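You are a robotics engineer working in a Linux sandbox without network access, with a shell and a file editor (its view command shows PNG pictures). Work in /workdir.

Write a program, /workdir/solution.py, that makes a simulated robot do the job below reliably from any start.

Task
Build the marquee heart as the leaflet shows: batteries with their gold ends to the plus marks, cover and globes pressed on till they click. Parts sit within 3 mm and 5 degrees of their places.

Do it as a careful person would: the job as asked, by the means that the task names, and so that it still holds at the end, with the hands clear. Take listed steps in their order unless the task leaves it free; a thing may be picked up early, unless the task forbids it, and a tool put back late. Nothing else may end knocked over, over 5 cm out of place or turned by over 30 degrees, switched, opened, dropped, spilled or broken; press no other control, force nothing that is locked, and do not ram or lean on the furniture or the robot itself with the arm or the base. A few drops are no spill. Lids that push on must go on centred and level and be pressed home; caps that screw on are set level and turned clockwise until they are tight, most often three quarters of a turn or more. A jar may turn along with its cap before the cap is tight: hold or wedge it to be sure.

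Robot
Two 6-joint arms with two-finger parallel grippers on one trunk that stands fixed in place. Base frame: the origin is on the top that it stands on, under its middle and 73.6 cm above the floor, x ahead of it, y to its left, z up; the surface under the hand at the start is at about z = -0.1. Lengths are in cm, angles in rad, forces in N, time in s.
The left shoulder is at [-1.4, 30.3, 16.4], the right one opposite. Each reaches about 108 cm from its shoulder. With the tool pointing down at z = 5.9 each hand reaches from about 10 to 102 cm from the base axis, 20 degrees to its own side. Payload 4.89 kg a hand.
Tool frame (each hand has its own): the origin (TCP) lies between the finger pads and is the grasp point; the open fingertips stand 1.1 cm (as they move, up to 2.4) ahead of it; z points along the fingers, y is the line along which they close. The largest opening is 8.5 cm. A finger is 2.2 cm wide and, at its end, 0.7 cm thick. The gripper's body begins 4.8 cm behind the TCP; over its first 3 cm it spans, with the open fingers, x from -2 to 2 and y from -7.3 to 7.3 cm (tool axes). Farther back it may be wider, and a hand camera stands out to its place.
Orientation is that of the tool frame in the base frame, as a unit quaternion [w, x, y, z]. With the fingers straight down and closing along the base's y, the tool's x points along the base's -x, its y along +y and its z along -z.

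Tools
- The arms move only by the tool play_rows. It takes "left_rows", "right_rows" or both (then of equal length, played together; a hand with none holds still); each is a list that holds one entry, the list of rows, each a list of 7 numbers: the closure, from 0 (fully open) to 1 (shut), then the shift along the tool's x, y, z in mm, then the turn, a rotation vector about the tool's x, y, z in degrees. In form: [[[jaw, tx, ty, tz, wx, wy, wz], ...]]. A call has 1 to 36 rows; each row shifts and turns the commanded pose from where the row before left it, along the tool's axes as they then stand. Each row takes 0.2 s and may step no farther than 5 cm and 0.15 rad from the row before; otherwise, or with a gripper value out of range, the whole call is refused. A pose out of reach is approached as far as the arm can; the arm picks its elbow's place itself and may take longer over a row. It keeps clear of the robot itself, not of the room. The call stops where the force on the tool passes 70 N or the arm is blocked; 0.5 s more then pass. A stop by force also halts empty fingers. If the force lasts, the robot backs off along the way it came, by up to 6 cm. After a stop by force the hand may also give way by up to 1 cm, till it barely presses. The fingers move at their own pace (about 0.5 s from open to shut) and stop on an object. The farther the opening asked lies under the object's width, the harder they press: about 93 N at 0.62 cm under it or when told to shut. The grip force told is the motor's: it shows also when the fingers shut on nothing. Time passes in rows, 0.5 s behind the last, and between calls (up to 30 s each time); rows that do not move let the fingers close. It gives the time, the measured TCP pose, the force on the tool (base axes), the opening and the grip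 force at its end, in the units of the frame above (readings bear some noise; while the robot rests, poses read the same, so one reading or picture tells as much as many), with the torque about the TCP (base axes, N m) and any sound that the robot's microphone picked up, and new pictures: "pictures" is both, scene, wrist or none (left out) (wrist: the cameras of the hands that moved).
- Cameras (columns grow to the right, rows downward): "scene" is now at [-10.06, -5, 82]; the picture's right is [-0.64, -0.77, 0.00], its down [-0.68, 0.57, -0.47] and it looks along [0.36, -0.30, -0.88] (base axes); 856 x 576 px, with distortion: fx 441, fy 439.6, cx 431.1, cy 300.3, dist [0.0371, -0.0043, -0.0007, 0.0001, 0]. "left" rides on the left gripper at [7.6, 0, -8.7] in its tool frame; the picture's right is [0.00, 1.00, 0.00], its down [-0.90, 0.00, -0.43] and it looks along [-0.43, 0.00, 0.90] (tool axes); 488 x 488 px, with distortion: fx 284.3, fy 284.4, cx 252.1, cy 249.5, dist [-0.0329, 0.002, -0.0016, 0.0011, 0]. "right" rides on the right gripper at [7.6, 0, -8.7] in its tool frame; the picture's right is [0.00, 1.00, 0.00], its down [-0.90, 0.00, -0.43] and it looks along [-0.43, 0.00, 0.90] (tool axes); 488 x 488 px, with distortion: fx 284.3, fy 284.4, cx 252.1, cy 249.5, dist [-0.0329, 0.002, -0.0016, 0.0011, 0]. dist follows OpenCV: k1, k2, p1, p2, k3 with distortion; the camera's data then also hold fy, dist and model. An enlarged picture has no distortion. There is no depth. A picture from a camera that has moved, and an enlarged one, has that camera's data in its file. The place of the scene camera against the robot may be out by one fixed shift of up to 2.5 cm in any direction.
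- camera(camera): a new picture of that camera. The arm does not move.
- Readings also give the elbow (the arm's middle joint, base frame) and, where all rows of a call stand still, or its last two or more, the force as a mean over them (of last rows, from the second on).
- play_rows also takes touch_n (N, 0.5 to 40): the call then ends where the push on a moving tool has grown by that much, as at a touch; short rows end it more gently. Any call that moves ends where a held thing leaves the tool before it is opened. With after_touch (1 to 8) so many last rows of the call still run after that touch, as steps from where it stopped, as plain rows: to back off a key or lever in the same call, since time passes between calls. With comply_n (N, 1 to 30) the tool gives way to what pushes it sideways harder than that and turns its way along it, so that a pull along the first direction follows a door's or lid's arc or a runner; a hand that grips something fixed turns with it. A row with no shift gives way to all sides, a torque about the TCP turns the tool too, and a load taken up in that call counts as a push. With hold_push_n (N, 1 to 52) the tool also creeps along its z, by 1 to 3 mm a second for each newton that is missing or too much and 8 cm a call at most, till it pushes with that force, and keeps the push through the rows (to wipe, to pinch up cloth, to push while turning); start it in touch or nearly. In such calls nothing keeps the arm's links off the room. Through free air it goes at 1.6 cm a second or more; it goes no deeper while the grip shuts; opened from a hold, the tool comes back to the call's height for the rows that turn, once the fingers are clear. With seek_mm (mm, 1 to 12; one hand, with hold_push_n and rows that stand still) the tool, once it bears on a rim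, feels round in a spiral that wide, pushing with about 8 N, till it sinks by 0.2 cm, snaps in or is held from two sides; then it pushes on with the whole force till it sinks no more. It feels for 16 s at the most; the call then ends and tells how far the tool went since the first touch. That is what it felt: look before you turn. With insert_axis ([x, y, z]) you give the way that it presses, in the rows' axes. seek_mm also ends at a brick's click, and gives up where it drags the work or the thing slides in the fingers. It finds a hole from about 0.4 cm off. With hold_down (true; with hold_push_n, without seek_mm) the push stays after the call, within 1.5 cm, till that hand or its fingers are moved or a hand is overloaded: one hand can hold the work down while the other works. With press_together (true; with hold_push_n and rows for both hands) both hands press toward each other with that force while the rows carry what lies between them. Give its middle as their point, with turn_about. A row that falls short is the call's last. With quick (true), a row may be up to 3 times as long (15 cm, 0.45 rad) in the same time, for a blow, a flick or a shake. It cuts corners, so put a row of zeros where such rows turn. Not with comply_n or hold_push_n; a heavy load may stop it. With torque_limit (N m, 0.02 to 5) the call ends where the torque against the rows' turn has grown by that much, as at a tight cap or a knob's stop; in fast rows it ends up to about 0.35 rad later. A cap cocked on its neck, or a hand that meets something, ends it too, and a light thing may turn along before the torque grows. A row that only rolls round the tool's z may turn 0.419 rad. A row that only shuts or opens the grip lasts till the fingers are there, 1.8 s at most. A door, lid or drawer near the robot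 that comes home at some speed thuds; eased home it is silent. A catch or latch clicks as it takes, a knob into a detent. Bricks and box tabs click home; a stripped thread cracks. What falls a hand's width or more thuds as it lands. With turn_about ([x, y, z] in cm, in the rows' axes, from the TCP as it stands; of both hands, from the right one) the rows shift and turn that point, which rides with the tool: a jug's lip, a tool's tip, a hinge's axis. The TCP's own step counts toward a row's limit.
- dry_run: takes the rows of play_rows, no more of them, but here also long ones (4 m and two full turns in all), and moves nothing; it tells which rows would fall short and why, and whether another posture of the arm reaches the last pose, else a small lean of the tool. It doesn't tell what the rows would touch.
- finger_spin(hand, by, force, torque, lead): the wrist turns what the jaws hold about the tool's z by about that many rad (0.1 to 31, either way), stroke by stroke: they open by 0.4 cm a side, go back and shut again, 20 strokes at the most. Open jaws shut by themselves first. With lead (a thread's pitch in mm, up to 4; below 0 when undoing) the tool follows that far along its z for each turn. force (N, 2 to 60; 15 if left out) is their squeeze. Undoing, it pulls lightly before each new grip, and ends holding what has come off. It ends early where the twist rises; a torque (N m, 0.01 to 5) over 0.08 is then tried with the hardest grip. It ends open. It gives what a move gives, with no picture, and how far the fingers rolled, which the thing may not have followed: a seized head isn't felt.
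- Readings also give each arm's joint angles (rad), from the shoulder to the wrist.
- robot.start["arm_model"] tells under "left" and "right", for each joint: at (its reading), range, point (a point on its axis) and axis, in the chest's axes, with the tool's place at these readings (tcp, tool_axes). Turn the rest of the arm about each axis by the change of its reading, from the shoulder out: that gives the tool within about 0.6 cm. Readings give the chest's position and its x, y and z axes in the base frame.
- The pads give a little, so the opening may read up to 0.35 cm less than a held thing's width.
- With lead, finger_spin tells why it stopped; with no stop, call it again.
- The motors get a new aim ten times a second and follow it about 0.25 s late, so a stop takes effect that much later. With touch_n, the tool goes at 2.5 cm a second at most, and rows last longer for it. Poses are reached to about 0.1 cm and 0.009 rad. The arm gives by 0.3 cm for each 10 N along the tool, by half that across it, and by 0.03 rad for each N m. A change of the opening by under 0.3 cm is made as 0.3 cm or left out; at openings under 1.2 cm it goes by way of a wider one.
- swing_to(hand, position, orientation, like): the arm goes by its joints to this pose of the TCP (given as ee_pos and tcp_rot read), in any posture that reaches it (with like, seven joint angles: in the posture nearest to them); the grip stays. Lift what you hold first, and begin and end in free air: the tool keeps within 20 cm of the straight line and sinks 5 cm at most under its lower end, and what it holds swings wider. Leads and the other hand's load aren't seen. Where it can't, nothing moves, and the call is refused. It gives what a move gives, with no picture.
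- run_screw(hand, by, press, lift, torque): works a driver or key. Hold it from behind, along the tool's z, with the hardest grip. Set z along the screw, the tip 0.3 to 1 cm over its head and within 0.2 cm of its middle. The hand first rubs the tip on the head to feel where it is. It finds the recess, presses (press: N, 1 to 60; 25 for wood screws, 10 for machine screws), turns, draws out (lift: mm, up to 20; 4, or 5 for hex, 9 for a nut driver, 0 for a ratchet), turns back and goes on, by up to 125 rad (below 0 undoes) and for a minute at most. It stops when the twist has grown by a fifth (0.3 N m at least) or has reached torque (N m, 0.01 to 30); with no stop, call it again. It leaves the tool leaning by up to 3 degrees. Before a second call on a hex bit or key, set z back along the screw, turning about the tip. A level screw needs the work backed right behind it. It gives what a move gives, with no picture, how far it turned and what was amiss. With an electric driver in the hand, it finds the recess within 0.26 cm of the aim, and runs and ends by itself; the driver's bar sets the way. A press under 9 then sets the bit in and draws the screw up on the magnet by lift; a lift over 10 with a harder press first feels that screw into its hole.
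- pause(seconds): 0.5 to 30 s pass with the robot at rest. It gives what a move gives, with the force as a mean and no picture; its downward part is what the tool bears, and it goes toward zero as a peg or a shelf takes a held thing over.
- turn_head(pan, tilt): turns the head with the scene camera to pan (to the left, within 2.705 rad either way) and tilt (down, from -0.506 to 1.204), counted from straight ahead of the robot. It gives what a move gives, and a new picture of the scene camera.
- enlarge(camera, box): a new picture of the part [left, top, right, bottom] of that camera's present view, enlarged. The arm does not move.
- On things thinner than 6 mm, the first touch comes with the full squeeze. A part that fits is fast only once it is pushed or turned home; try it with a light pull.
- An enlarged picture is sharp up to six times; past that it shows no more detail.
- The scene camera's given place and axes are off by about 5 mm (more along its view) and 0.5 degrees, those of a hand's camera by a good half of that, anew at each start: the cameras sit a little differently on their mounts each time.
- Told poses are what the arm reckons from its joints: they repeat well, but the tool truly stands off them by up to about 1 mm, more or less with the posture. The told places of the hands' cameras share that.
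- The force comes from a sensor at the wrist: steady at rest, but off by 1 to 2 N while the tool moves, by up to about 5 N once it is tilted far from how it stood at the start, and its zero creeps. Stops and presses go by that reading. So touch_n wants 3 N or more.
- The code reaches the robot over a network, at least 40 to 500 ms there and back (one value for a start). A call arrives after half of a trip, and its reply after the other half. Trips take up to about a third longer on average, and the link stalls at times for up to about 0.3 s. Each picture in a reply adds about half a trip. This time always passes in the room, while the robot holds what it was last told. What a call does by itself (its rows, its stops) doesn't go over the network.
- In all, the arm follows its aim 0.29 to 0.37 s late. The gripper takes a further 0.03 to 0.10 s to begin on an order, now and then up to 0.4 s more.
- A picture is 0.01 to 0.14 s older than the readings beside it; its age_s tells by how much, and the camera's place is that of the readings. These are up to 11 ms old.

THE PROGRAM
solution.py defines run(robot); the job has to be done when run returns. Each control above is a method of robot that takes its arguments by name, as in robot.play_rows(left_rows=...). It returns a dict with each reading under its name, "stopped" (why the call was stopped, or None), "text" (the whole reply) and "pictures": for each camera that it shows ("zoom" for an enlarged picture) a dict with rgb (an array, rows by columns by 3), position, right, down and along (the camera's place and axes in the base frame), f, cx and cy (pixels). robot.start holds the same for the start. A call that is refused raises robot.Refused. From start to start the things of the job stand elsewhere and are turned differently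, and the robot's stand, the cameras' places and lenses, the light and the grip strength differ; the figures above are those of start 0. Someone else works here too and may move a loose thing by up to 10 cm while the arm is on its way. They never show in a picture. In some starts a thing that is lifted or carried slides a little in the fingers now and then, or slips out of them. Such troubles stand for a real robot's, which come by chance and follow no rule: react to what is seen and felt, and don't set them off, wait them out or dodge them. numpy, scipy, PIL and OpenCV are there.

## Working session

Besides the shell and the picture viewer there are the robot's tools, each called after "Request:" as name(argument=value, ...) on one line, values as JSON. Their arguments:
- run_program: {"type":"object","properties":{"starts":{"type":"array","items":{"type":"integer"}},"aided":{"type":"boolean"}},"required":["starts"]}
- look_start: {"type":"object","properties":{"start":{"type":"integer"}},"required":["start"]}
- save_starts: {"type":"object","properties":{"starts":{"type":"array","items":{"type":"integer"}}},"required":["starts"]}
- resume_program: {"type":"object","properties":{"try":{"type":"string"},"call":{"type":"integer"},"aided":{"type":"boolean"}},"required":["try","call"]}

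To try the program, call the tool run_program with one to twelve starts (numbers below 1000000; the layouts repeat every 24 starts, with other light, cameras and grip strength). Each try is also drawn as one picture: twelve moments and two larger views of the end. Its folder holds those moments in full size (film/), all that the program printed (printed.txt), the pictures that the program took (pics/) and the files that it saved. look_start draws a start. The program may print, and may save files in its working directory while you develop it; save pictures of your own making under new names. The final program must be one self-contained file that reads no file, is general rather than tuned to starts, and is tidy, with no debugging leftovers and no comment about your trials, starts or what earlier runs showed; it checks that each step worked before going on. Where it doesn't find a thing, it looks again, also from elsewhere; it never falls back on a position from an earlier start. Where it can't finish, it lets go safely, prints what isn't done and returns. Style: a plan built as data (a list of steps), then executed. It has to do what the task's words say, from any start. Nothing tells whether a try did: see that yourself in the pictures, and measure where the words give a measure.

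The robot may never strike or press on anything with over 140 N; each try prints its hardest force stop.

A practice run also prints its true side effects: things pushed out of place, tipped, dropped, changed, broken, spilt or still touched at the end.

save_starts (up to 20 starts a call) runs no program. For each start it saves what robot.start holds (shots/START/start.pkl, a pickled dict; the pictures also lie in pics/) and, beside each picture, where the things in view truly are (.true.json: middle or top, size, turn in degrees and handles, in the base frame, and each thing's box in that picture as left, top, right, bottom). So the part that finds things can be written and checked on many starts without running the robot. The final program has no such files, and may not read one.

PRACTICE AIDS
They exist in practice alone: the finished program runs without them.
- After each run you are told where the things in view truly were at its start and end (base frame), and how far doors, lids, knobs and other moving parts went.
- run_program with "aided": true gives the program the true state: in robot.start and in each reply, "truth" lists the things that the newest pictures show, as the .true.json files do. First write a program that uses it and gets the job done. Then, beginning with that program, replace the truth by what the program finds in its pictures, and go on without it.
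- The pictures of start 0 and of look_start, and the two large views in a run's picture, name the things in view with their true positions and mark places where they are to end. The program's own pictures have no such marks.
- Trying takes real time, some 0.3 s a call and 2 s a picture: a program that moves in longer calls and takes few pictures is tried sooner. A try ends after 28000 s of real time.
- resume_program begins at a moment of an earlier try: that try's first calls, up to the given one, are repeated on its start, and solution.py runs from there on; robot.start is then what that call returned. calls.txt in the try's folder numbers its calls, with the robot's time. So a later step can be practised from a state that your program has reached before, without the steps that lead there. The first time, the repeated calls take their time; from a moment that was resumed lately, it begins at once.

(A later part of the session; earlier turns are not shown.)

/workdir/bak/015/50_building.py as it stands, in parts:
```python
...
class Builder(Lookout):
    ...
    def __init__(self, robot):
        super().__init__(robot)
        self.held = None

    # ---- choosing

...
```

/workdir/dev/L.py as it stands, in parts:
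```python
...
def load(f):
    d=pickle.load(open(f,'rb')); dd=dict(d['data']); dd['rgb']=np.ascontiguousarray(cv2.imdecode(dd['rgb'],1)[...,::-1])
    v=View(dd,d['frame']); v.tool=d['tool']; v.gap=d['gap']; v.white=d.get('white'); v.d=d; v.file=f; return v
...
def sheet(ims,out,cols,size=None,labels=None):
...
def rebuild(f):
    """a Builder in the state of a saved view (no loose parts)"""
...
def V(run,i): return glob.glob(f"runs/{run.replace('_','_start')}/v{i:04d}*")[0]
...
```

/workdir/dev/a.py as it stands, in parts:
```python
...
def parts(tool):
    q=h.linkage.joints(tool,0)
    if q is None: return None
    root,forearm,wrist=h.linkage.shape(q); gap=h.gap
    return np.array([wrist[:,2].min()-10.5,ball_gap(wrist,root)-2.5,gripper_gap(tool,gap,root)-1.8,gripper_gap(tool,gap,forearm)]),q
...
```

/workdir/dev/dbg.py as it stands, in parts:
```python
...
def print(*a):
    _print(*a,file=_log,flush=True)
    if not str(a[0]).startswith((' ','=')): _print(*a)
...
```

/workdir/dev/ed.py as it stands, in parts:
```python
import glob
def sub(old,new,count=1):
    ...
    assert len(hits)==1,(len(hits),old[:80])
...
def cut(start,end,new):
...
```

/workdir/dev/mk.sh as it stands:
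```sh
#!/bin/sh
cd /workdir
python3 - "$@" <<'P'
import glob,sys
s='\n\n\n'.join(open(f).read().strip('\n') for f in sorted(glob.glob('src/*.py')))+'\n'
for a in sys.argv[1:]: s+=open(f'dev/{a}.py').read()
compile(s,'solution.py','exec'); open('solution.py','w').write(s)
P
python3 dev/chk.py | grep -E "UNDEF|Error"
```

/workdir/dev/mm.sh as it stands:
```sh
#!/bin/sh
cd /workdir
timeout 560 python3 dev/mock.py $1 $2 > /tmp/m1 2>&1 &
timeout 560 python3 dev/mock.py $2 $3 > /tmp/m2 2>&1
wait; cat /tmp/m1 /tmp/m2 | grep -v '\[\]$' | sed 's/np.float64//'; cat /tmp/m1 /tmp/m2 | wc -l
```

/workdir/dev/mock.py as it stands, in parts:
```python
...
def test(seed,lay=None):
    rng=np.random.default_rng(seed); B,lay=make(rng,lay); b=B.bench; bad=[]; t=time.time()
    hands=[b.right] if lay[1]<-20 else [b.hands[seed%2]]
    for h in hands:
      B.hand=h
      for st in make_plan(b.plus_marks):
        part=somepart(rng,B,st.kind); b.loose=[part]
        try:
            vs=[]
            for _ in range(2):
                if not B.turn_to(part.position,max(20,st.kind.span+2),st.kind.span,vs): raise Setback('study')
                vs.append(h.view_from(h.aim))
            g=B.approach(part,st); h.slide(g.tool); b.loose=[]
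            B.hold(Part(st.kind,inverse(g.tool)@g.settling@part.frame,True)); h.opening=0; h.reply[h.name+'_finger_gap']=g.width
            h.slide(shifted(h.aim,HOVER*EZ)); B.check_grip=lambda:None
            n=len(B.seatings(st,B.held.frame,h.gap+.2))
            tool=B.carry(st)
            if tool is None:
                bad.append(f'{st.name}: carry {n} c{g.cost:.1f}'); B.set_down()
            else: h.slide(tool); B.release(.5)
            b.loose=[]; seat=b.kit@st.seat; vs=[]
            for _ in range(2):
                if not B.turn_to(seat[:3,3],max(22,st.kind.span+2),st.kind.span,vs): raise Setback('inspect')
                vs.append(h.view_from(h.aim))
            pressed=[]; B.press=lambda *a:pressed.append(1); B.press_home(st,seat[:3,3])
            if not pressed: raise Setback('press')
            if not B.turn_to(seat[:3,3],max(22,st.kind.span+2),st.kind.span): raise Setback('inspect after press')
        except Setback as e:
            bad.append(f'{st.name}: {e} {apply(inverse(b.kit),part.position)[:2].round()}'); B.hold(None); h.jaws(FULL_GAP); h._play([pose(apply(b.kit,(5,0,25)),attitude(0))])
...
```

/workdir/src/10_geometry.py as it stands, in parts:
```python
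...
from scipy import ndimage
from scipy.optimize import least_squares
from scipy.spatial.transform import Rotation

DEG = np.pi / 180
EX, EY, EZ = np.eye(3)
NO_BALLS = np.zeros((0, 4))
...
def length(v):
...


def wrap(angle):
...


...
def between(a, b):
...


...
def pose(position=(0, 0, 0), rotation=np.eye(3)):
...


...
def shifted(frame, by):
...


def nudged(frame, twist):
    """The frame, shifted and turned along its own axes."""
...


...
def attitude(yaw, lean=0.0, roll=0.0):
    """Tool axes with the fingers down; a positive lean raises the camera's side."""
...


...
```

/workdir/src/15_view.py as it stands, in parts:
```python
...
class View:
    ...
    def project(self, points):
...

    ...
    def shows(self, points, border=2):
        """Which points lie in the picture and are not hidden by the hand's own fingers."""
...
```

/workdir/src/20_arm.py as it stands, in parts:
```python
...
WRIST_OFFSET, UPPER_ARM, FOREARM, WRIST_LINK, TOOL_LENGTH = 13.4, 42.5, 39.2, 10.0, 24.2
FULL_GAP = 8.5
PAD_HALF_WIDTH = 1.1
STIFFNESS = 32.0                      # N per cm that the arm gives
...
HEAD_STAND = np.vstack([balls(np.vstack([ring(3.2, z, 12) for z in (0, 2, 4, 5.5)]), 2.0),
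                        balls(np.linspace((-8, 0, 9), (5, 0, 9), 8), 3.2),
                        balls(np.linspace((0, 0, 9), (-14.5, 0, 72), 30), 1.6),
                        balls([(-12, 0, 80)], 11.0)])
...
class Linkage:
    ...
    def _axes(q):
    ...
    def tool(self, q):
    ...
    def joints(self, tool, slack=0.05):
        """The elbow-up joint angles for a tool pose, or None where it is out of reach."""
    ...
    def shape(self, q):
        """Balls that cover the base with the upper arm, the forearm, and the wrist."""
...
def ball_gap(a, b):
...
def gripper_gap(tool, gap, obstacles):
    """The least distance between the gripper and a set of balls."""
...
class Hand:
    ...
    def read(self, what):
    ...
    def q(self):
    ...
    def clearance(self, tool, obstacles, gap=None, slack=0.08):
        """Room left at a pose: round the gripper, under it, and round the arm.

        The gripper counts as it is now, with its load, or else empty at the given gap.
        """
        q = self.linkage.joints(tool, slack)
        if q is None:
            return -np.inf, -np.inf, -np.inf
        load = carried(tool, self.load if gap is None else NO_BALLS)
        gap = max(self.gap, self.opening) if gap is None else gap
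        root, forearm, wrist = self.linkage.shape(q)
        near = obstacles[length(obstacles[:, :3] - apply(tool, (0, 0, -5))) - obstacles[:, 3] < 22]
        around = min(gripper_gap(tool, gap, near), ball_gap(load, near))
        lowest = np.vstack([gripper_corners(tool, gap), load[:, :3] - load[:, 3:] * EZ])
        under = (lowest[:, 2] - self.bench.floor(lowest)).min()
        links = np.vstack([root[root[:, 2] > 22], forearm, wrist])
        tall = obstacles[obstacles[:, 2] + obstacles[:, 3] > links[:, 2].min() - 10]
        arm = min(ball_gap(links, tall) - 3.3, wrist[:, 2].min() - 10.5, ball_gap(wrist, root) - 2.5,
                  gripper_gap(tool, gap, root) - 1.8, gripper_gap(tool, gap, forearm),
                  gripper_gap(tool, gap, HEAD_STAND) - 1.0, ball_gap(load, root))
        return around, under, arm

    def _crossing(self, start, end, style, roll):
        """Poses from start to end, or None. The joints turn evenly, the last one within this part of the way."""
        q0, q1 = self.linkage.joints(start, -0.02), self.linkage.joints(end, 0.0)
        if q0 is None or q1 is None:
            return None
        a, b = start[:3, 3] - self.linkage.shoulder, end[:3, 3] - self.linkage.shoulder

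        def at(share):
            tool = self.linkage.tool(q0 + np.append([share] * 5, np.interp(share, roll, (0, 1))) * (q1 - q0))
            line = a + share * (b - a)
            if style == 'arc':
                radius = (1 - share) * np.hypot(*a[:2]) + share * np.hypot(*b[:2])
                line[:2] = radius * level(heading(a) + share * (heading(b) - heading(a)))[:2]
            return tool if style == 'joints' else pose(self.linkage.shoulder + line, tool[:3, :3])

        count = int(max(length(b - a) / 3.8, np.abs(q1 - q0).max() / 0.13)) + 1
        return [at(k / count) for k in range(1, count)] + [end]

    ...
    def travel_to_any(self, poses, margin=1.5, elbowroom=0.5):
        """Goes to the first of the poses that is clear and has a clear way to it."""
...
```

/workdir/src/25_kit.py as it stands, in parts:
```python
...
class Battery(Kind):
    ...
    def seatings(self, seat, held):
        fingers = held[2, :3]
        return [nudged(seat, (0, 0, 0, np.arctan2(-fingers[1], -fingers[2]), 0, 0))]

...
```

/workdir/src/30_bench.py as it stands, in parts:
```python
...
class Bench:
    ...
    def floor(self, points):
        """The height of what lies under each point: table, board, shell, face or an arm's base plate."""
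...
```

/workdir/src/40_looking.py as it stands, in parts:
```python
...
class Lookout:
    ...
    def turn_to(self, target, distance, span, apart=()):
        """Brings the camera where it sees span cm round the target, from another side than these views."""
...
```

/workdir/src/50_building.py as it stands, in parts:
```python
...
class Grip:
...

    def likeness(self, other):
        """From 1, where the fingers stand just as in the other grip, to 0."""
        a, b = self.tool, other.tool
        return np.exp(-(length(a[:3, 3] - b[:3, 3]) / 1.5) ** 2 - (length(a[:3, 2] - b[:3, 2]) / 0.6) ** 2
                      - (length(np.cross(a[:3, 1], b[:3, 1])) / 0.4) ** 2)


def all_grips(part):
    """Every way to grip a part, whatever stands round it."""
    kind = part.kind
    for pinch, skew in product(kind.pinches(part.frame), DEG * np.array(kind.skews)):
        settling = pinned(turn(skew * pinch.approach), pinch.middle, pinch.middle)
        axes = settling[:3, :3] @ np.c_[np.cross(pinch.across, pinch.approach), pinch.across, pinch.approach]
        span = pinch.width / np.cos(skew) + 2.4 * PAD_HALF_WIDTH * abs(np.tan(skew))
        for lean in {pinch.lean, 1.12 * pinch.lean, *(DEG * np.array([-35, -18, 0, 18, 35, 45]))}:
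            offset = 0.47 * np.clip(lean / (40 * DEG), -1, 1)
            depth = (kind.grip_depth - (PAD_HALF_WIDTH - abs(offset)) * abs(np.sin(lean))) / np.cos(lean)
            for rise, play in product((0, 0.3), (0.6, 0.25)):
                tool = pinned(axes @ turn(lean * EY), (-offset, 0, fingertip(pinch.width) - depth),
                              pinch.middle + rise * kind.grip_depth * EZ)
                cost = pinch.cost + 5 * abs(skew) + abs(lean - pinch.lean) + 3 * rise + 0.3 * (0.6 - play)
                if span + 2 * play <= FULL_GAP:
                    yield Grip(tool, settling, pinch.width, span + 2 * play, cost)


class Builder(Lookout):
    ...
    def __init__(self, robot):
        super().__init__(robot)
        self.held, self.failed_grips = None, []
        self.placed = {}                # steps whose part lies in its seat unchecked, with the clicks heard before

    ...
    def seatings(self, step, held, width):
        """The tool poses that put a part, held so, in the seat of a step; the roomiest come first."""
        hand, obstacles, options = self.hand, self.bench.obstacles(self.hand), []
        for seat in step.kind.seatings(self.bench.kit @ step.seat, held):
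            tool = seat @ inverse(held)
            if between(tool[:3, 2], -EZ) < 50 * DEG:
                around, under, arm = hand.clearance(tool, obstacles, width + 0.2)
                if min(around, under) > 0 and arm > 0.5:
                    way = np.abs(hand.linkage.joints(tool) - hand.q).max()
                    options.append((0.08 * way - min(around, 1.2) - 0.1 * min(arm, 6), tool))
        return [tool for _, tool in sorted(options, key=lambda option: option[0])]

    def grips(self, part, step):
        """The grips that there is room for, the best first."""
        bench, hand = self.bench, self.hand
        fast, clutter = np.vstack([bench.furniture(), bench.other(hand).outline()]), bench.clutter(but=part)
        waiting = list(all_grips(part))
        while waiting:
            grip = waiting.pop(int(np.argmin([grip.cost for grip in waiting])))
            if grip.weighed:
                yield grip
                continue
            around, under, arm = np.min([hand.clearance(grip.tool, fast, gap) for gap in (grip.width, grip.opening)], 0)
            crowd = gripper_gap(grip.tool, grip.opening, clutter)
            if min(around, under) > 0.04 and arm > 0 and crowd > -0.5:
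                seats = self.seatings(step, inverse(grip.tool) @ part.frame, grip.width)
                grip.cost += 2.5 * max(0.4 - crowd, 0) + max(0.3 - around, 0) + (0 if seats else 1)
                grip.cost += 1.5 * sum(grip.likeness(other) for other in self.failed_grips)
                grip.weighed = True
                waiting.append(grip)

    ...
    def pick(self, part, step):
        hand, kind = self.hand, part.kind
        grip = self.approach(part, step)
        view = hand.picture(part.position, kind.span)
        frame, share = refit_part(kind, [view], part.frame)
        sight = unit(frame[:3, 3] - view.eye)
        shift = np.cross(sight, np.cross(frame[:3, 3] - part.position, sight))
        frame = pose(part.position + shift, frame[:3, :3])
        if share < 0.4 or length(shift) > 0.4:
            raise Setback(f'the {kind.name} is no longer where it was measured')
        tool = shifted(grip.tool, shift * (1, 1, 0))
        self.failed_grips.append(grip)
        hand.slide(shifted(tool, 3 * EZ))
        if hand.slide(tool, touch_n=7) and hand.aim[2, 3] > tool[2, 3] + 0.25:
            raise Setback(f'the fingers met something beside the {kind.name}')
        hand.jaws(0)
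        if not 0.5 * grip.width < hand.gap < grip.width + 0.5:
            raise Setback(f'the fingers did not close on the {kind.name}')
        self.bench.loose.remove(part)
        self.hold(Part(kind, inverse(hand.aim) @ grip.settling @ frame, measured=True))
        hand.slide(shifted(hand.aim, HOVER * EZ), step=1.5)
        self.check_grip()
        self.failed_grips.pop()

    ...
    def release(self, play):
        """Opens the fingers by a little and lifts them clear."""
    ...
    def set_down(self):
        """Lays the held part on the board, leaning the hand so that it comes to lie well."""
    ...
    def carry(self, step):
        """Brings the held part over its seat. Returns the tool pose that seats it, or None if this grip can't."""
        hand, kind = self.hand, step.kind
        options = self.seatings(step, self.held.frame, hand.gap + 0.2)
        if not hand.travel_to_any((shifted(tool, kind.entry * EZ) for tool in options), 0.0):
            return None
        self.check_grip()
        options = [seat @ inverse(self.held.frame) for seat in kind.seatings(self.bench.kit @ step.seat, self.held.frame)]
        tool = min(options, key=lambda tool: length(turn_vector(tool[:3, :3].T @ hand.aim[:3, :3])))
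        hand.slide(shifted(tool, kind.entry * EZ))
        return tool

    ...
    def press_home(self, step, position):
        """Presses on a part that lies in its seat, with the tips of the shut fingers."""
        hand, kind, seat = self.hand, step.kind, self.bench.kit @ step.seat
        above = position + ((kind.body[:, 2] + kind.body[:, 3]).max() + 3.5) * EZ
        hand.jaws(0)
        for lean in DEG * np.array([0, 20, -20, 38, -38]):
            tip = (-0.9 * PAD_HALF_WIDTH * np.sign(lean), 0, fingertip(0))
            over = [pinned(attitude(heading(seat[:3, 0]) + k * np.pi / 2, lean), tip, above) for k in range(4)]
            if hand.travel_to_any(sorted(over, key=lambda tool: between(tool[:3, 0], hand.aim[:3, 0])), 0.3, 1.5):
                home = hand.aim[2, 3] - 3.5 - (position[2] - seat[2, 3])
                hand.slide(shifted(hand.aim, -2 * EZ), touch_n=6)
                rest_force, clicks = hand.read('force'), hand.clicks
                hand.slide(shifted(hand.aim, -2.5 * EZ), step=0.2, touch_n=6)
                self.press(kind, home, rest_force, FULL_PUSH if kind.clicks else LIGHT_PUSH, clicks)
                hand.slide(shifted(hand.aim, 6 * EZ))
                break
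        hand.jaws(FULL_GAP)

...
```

```bash
cd /workdir && cat > dev/t.py <<'P'
from ed import *
sub('''FULL_GAP = 8.5
''','''ELBOW_FOLDED = 2.775                  # bent farther, the forearm would meet the upper arm
FULL_GAP = 8.5
''')
sub('''gripper_gap(tool, gap, HEAD_STAND) - 1.0, ball_gap(load, root))''','''gripper_gap(tool, gap, HEAD_STAND) - 1.0, ball_gap(load, root), 35 * (ELBOW_FOLDED - q[2]))''')
sub('''        fingers = held[2, :3]
        return [nudged(seat, (0, 0, 0, np.arctan2(-fingers[1], -fingers[2]), 0, 0))]''','''        upright = np.arctan2(-held[2, 1], -held[2, 2])
        return [nudged(seat, (0, 0, 0, upright + roll * DEG, 0, 0)) for roll in (0, 3.5, -3.5, 7, -7)]''')
cut('''            if between(tool[:3, 2], -EZ) < 50 * DEG:''','''        return [tool for _, tool in sorted(options''','''            lean = between(tool[:3, 2], -EZ)
            if lean < 50 * DEG and sum(likeness(tool, other) for other in self.dead_ends) < 1.5:
                around, under, arm = hand.clearance(tool, obstacles, width + 0.2)
                if min(around, under) > 0 and arm > 0.5:
                    way = np.abs(hand.linkage.joints(tool) - hand.q).max()
                    options.append((0.08 * way + 3 * lean - min(around, 1.2) - 0.1 * min(arm, 6), tool))
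''')
cut('''
    def likeness(self, other):''','''def all_grips''','''

def likeness(a, b):
    """From 1, where the fingers stand just the same at two tool poses, to 0."""
    return np.exp(-(length(a[:3, 3] - b[:3, 3]) / 1.5) ** 2 - (length(a[:3, 2] - b[:3, 2]) / 0.5) ** 2
                  - (length(np.cross(a[:3, 1], b[:3, 1])) / 0.4) ** 2)


''')
sub("sum(grip.likeness(other) for other","sum(likeness(grip.tool, other) for other")
sub("self.failed_grips.append(grip)","self.failed_grips.append(grip.tool)")
sub('''        self.held, self.failed_grips = None, []
''','''        self.held = None
        self.failed_grips, self.dead_ends = [], []    # tool poses at which a grip failed, and to which no way led
''')
sub('''for tool in options), 0.0):
            return None''','''for tool in options), 0.0, -1.0):
            self.dead_ends += options
            return None''')
sub('''            if hand.travel_to_any(sorted(over, key=lambda tool: between(tool[:3, 0], hand.aim[:3, 0])), 0.3, 1.5):''','''            over = [tool for tool in over if hand.clearance(shifted(tool, -5 * EZ), NO_BALLS)[2] > -0.2]
            if hand.travel_to_any(sorted(over, key=lambda tool: between(tool[:3, 0], hand.aim[:3, 0])), 0.3, -1.0):''')
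P
python3 dev/t.py; grep -n "HEAD_STAND" src/*
```

```text
src/20_arm.py:10:HEAD_STAND = np.vstack([balls(np.vstack([ring(3.2, z, 12) for z in (0, 2, 4, 5.5)]), 2.0),
src/20_arm.py:221:                  gripper_gap(tool, gap, HEAD_STAND) - 1.0, ball_gap(load, root), 35 * (ELBOW_FOLDED - q[2]))
src/30_bench.py:105:            return HEAD_STAND
src/30_bench.py:107:        return np.vstack([HEAD_STAND, carried(self.kit, SHELL_BODY), carried(self.board, BOARD_BODY),
```

```bash
cd /workdir && cat > dev/d.py <<'P'
from L import *
B,v=rebuild(V('019_37',74)); b=B.bench; h=B.hand; L=h.linkage
post=np.linspace((0,0,9),(-14.5,0,72),200)
for z in (7.5,10,14,18):
  res=[]
  for x in np.arange(22,34,.5):
    for y in np.arange(-56,-36,.5):
        t=pose((x,y,z),attitude(0)); q=L.joints(t,0)
        if q is None: continue
        root,fo,wr=L.shape(q)
        if gripper_gap(t,2,root)<1.5 and gripper_gap(pose((x,y,z),attitude(1.57)),2,root)<1.5: continue
        side,upper,*_=L._axes(q); d=post-(L.shoulder+UPPER_ARM*upper); a=d@side; r=length(d-a[:,None]*side)
        real=(np.hypot(np.maximum(a-19.5,0),np.maximum(r-5,0))-1).min()-1.6
        res.append((real,ball_gap(root,HEAD_STAND)-3.3,x,y))
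  res=np.array(res); print(z,res[res[:,0].argmin()],[ (m,res[res[:,1]>m,0].min().round(1)) for m in (-2,-1,0,.5)])
P
python3 dev/d.py
```

```text
7.5 [ -1.52  -3.19  25.5  -42.5 ] [(-2, np.float64(-0.0)), (-1, np.float64(1.0)), (0, np.float64(2.0)), (0.5, np.float64(2.4))]
10 [ -2.31  -4.18  25.5  -43.  ] [(-2, np.float64(-0.1)), (-1, np.float64(0.8)), (0, np.float64(2.1)), (0.5, np.float64(2.3))]
14 [ -2.6   -4.56  25.5  -43.  ] [(-2, np.float64(0.2)), (-1, np.float64(0.9)), (0, np.float64(1.8)), (0.5, np.float64(2.4))]
18 [ -2.6   -6.52  23.5  -44.5 ] [(-2, np.float64(-0.1)), (-1, np.float64(1.0)), (0, np.float64(1.8)), (0.5, np.float64(2.4))]
```

```bash
cd /workdir && cat > dev/t.py <<'P'
from ed import *
sub('''                if min(around, under) > 0 and arm > 0.5:
                    way''','''                if min(around, under) > 0 and arm > 0.5 and hand.elbowroom(shifted(tool, 6 * EZ)) > -0.5:
                    way''')
sub("for tool in options), 0.0, -1.0):","for tool in options), 0.0, -0.5):")
sub("hand.clearance(shifted(tool, -5 * EZ), NO_BALLS)[2] > -0.2]","hand.elbowroom(shifted(tool, -5 * EZ)) > -0.2]")
sub("hand.aim[:3, 0])), 0.3, -1.0):","hand.aim[:3, 0])), 0.3, 0.0):")
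sub('''    def _crossing(self''','''    def elbowroom(self, tool):
        """Room left between the arm and the robot's own parts."""
        return self.clearance(tool, HEAD_STAND, 2.0)[2]

    def _crossing(self''')
P
python3 dev/t.py
python3 - <<'P'
s=open('/workdir/dev/mock.py').read()
a=s.index("            vs=[]\n            for _ in range(2):\n                if not B.turn_to(part"); b=s.index("            b.loose=[]; seat")
body=s[a:b].replace("B.set_down()","B.set_down(); part=b.loose[-1]; part.frame[2,3]=b.floor(part.position)[0]+st.kind.rest; part.measured=True").replace("B.release(.5)","B.release(.5); break")
s=s[:a]+"            for _k in range(5):\n"+''.join('    '+l+'\n' for l in body.splitlines())+"            else: bad.append('STUCK')\n"+s[b:]
open('/workdir/dev/mock.py','w').write(s)
P
sh dev/mm.sh 0 18 36
```

```text
1 (30.5, 5.4, -1) right 27s ['the face: carry 1 c0.6']
8 (30.0, 11.6, -2) left 88s ['the cover: carry 0 c4.2', 'yellow globe 2: the left hand has no room to grip the yellow globe [-13. -27.]', 'yellow globe 3: the left hand has no room to grip the yellow globe [-12. -37.]', 'yellow globe 4: carry 23 c0.3']
9 (31.6, 9.9, 6) right 24s ['battery 1: carry 0 c3.7', 'the face: the right hand has no room to grip the face [-5. 27.]']
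14 (31.5, 9.1, 1) left 48s ['white globe 5: the left hand has no room to grip the white globe [-10. -40.]', 'yellow globe 4: carry 23 c0.3']
16 (35.9, -43.3, -7) right 24s ['battery 1: carry 0 c2.2']
26 (30.5, 10.9, 1) left 46s ['the cover: carry 0 c2.2', 'white globe 3: carry 23 c0.3']
36
```

```bash
cd /workdir && cat > dev/t.py <<'P'
from ed import *
sub("sum(likeness(tool, other) for other in self.dead_ends) < 1.5:","sum(between(tool[:3, 2], other) < 9 * DEG for other in dead_ends) < 2:")
sub('''        for seat in step.kind.seatings(self.bench.kit @ step.seat, held):
''','''        dead_ends = [pointing for failed, pointing in self.dead_ends if failed is step]
        for seat in step.kind.seatings(self.bench.kit @ step.seat, held):
''')
sub("self.dead_ends += options\n","self.dead_ends += [(step, tool[:3, 2]) for tool in options[:1]]\n")
sub('''        self.held = None
        self.failed_grips, self.dead_ends = [], []    # tool poses at which a grip failed, and to which no way led
''','''        self.held, self.failed_grips = None, []
        self.dead_ends = []             # steps to whose seat no way was found, with how the fingers had to point
''')
sub("from scipy.optimize import least_squares\n","")
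P
python3 dev/t.py; grep -n "def wrap" -A3 src/10_geometry.py; head -20 src/10_geometry.py; grep -h "survey" runs/019_start35/log.txt; grep -il "65.6" runs/019_start35/* | head; sed -n 1,40p runs/019_start41/log.txt | cut -c1-200
```

```text
41:def wrap(angle):
42-    return (angle + np.pi) % (2 * np.pi) - np.pi
43-
44-
"""Builds the marquee heart: batteries, cover, face, white globes, yellow globes.

Lengths are in cm, angles in rad and forces in N. Poses are 4 x 4 matrices in the
robot's base frame. The kit's frame lies on the board under the middle of the battery
box, with x toward the heart's notch and z up.
"""
from copy import copy
from dataclasses import dataclass
from functools import cached_property
from itertools import islice, product

import cv2
import numpy as np
from scipy import ndimage
from scipy.spatial.transform import Rotation

DEG = np.pi / 180
EX, EY, EZ = np.eye(3)
NO_BALLS = np.zeros((0, 4))

  38 survey f[-1, 33] w[13, -2] y[-12, -29] w[9, -40] y[13, -40] y[15, -36] y[18, -33]? w[-3, -35] w[2, -46] c[-20, -20] b[-13, -28] b[-3, -19] w[3, -22] y[1, -17] y[6, -16] leaflet [23.84 -0.01 12.32]
  5 find_shell shell 0.69 [ 37.04 -45.97   1.03] moved [0.06 0.13 0.63] [-0.08 -0.02 -0.6 ]
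  10 calibrate shell 0.99 [ 37.12 -45.96   0.51] moved [ 0.08  0.01 -0.53] [0.09 0.05 0.1 ]
  35 survey f[-5, 33] y[12, 3] y[12, -12] w[12, -22] w[19, -23] w[19, -36] c[-7, -41] y[5, -38] y[6, -45] b[-16, -11] b[-5, -18] w[5, -30] w[6, -17] y[-2, -27] leaflet [24.1   1.15 13.24]
== battery 1 call 35 t 47 cpu 8
  38 study battery 0.61 at [ -5.11 -18.26   0.52] moved [-0.24  0.02 -0.2 ] 4.9deg tilt 85
  38 study battery 0.91 at [ -5.18 -18.29   0.66] moved [-0.06 -0.03  0.14] 4.9deg tilt 90
  42 grip right yaw 72 lean -18 roll 0 w 1.43 open 2.63 cost 1.95
  43 pick battery 0.98 at [ -5.16 -18.07   0.52] moved [ 0.01  0.22 -0.14] 1.4deg tilt 89
  48 check_grip battery 0.97 at [-0.84  0.01  2.75] moved [0.06 0.01 0.08] 1.5deg tilt 90
  50 check_grip battery 0.82 at [-0.83  0.05  2.85] moved [0.02 0.04 0.1 ] 2.3deg tilt 92
  51 insert yaw -87 lean -20 roll -0 gap 1.44
    touch True [0.   0.   0.39]
END calls 53 t 78 cpu 10grep: runs/019_start35/film: Is a directory
grep: runs/019_start35/pics: Is a directory
```

View /workdir/runs/019_start35/film.png

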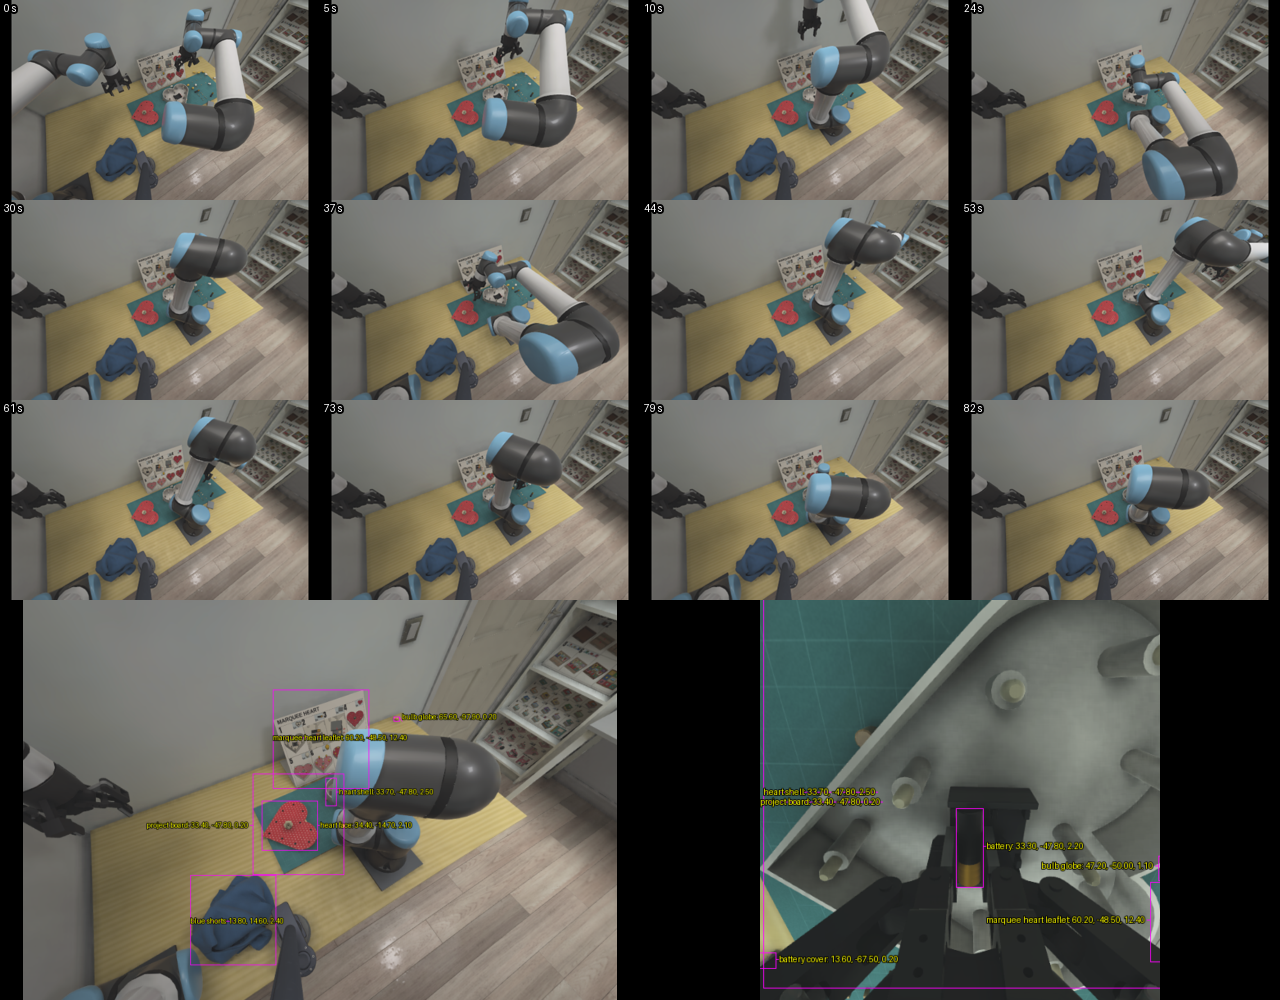

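```bash
cd /workdir && cat > dev/d.py <<'P'
from L import *
import json
LAY=pickle.load(open('dev/lay.pkl','rb'))
for n in (11,):
    th={}
    for f in glob.glob(f'shots/{n}/pics/*.true.json'):
        j=json.load(open(f)); j=j if isinstance(j,list) else j.get('things',j)
        for t in j:
            if 'globe' in t['name']: th[tuple(t['centre'])]=t.get('tilt')
    print(th)
ims=[];lab=[]
for f in sorted(glob.glob('runs/019_start35/v*.pkl')):
    v=load(f)
    if v.shows(np.array([55,-85,.2])) or v.shows(np.array([65.6,-97.9,.2])):
        im=v.rgb.copy()
        for p in ((51.7,-80.9,.2),(65.6,-97.9,.2)):
            q=v.project(np.array(p)); cv2.circle(im,(int(q[0]),int(q[1])),22,(255,0,255),1)
        ims.append(im); lab.append(f[-20:])
print(lab); sheet(ims,'a',3,420,lab)
P
python3 dev/d.py
```

```text
{(31.1, -82.3, 1.1): 90, (34.9, -65.4, 1.4): 0, (37.0, -70.1, 1.1): 90, (46.8, -88.0, 1.1): 90, (47.2, -50.0, 1.1): 90, (47.7, -83.5, 1.1): 90, (42.6, -88.1, 1.1): 90, (50.3, -83.8, 0.2): 90, (33.8, -93.2, 0.2): 76, (40.7, -64.2, 1.1): 90}
['v0005_find_shell.pkl', '007_find_leaflet.pkl', 't35/v0032_survey.pkl', 't35/v0034_survey.pkl']
```

View /workdir/pics/a.png

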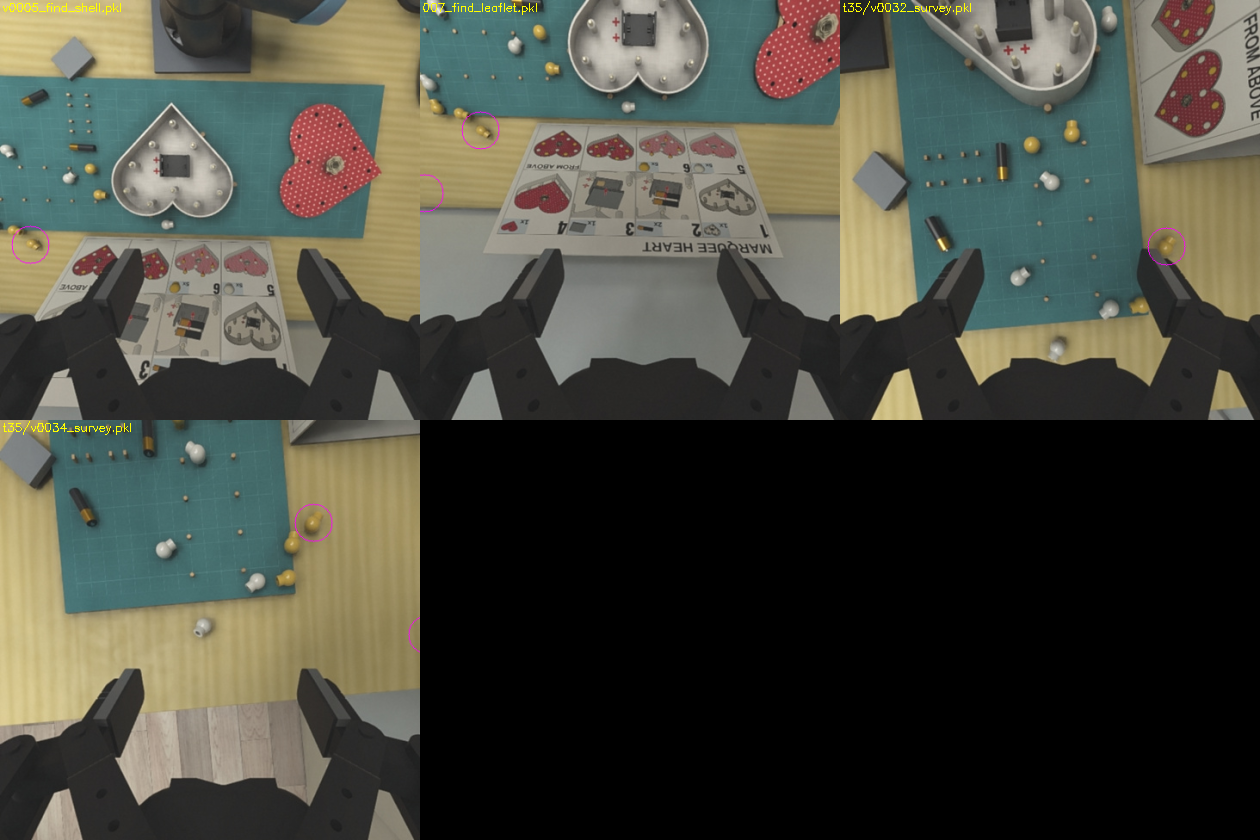

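```bash
cd /workdir && cat > dev/t.py <<'P'
from ed import *
sub('''def wrap(angle):
    return (angle + np.pi) % (2 * np.pi) - np.pi


''','')
P
python3 dev/t.py; sed -i 's/^G={}$/G={}\ndef wrap(a): return (a+np.pi)%(2*np.pi)-np.pi/' dev/dbg.py; sh dev/mk.sh; python3 dev/chk.py; python3 dev/mock.py 5 6; sh dev/mk.sh dbg
```

```text
unknown attrs: ['Refused', 'start']
unused attrs/methods: []
long lines: [1628]
5 (31.4, -51.2, -2) right 27s []
```

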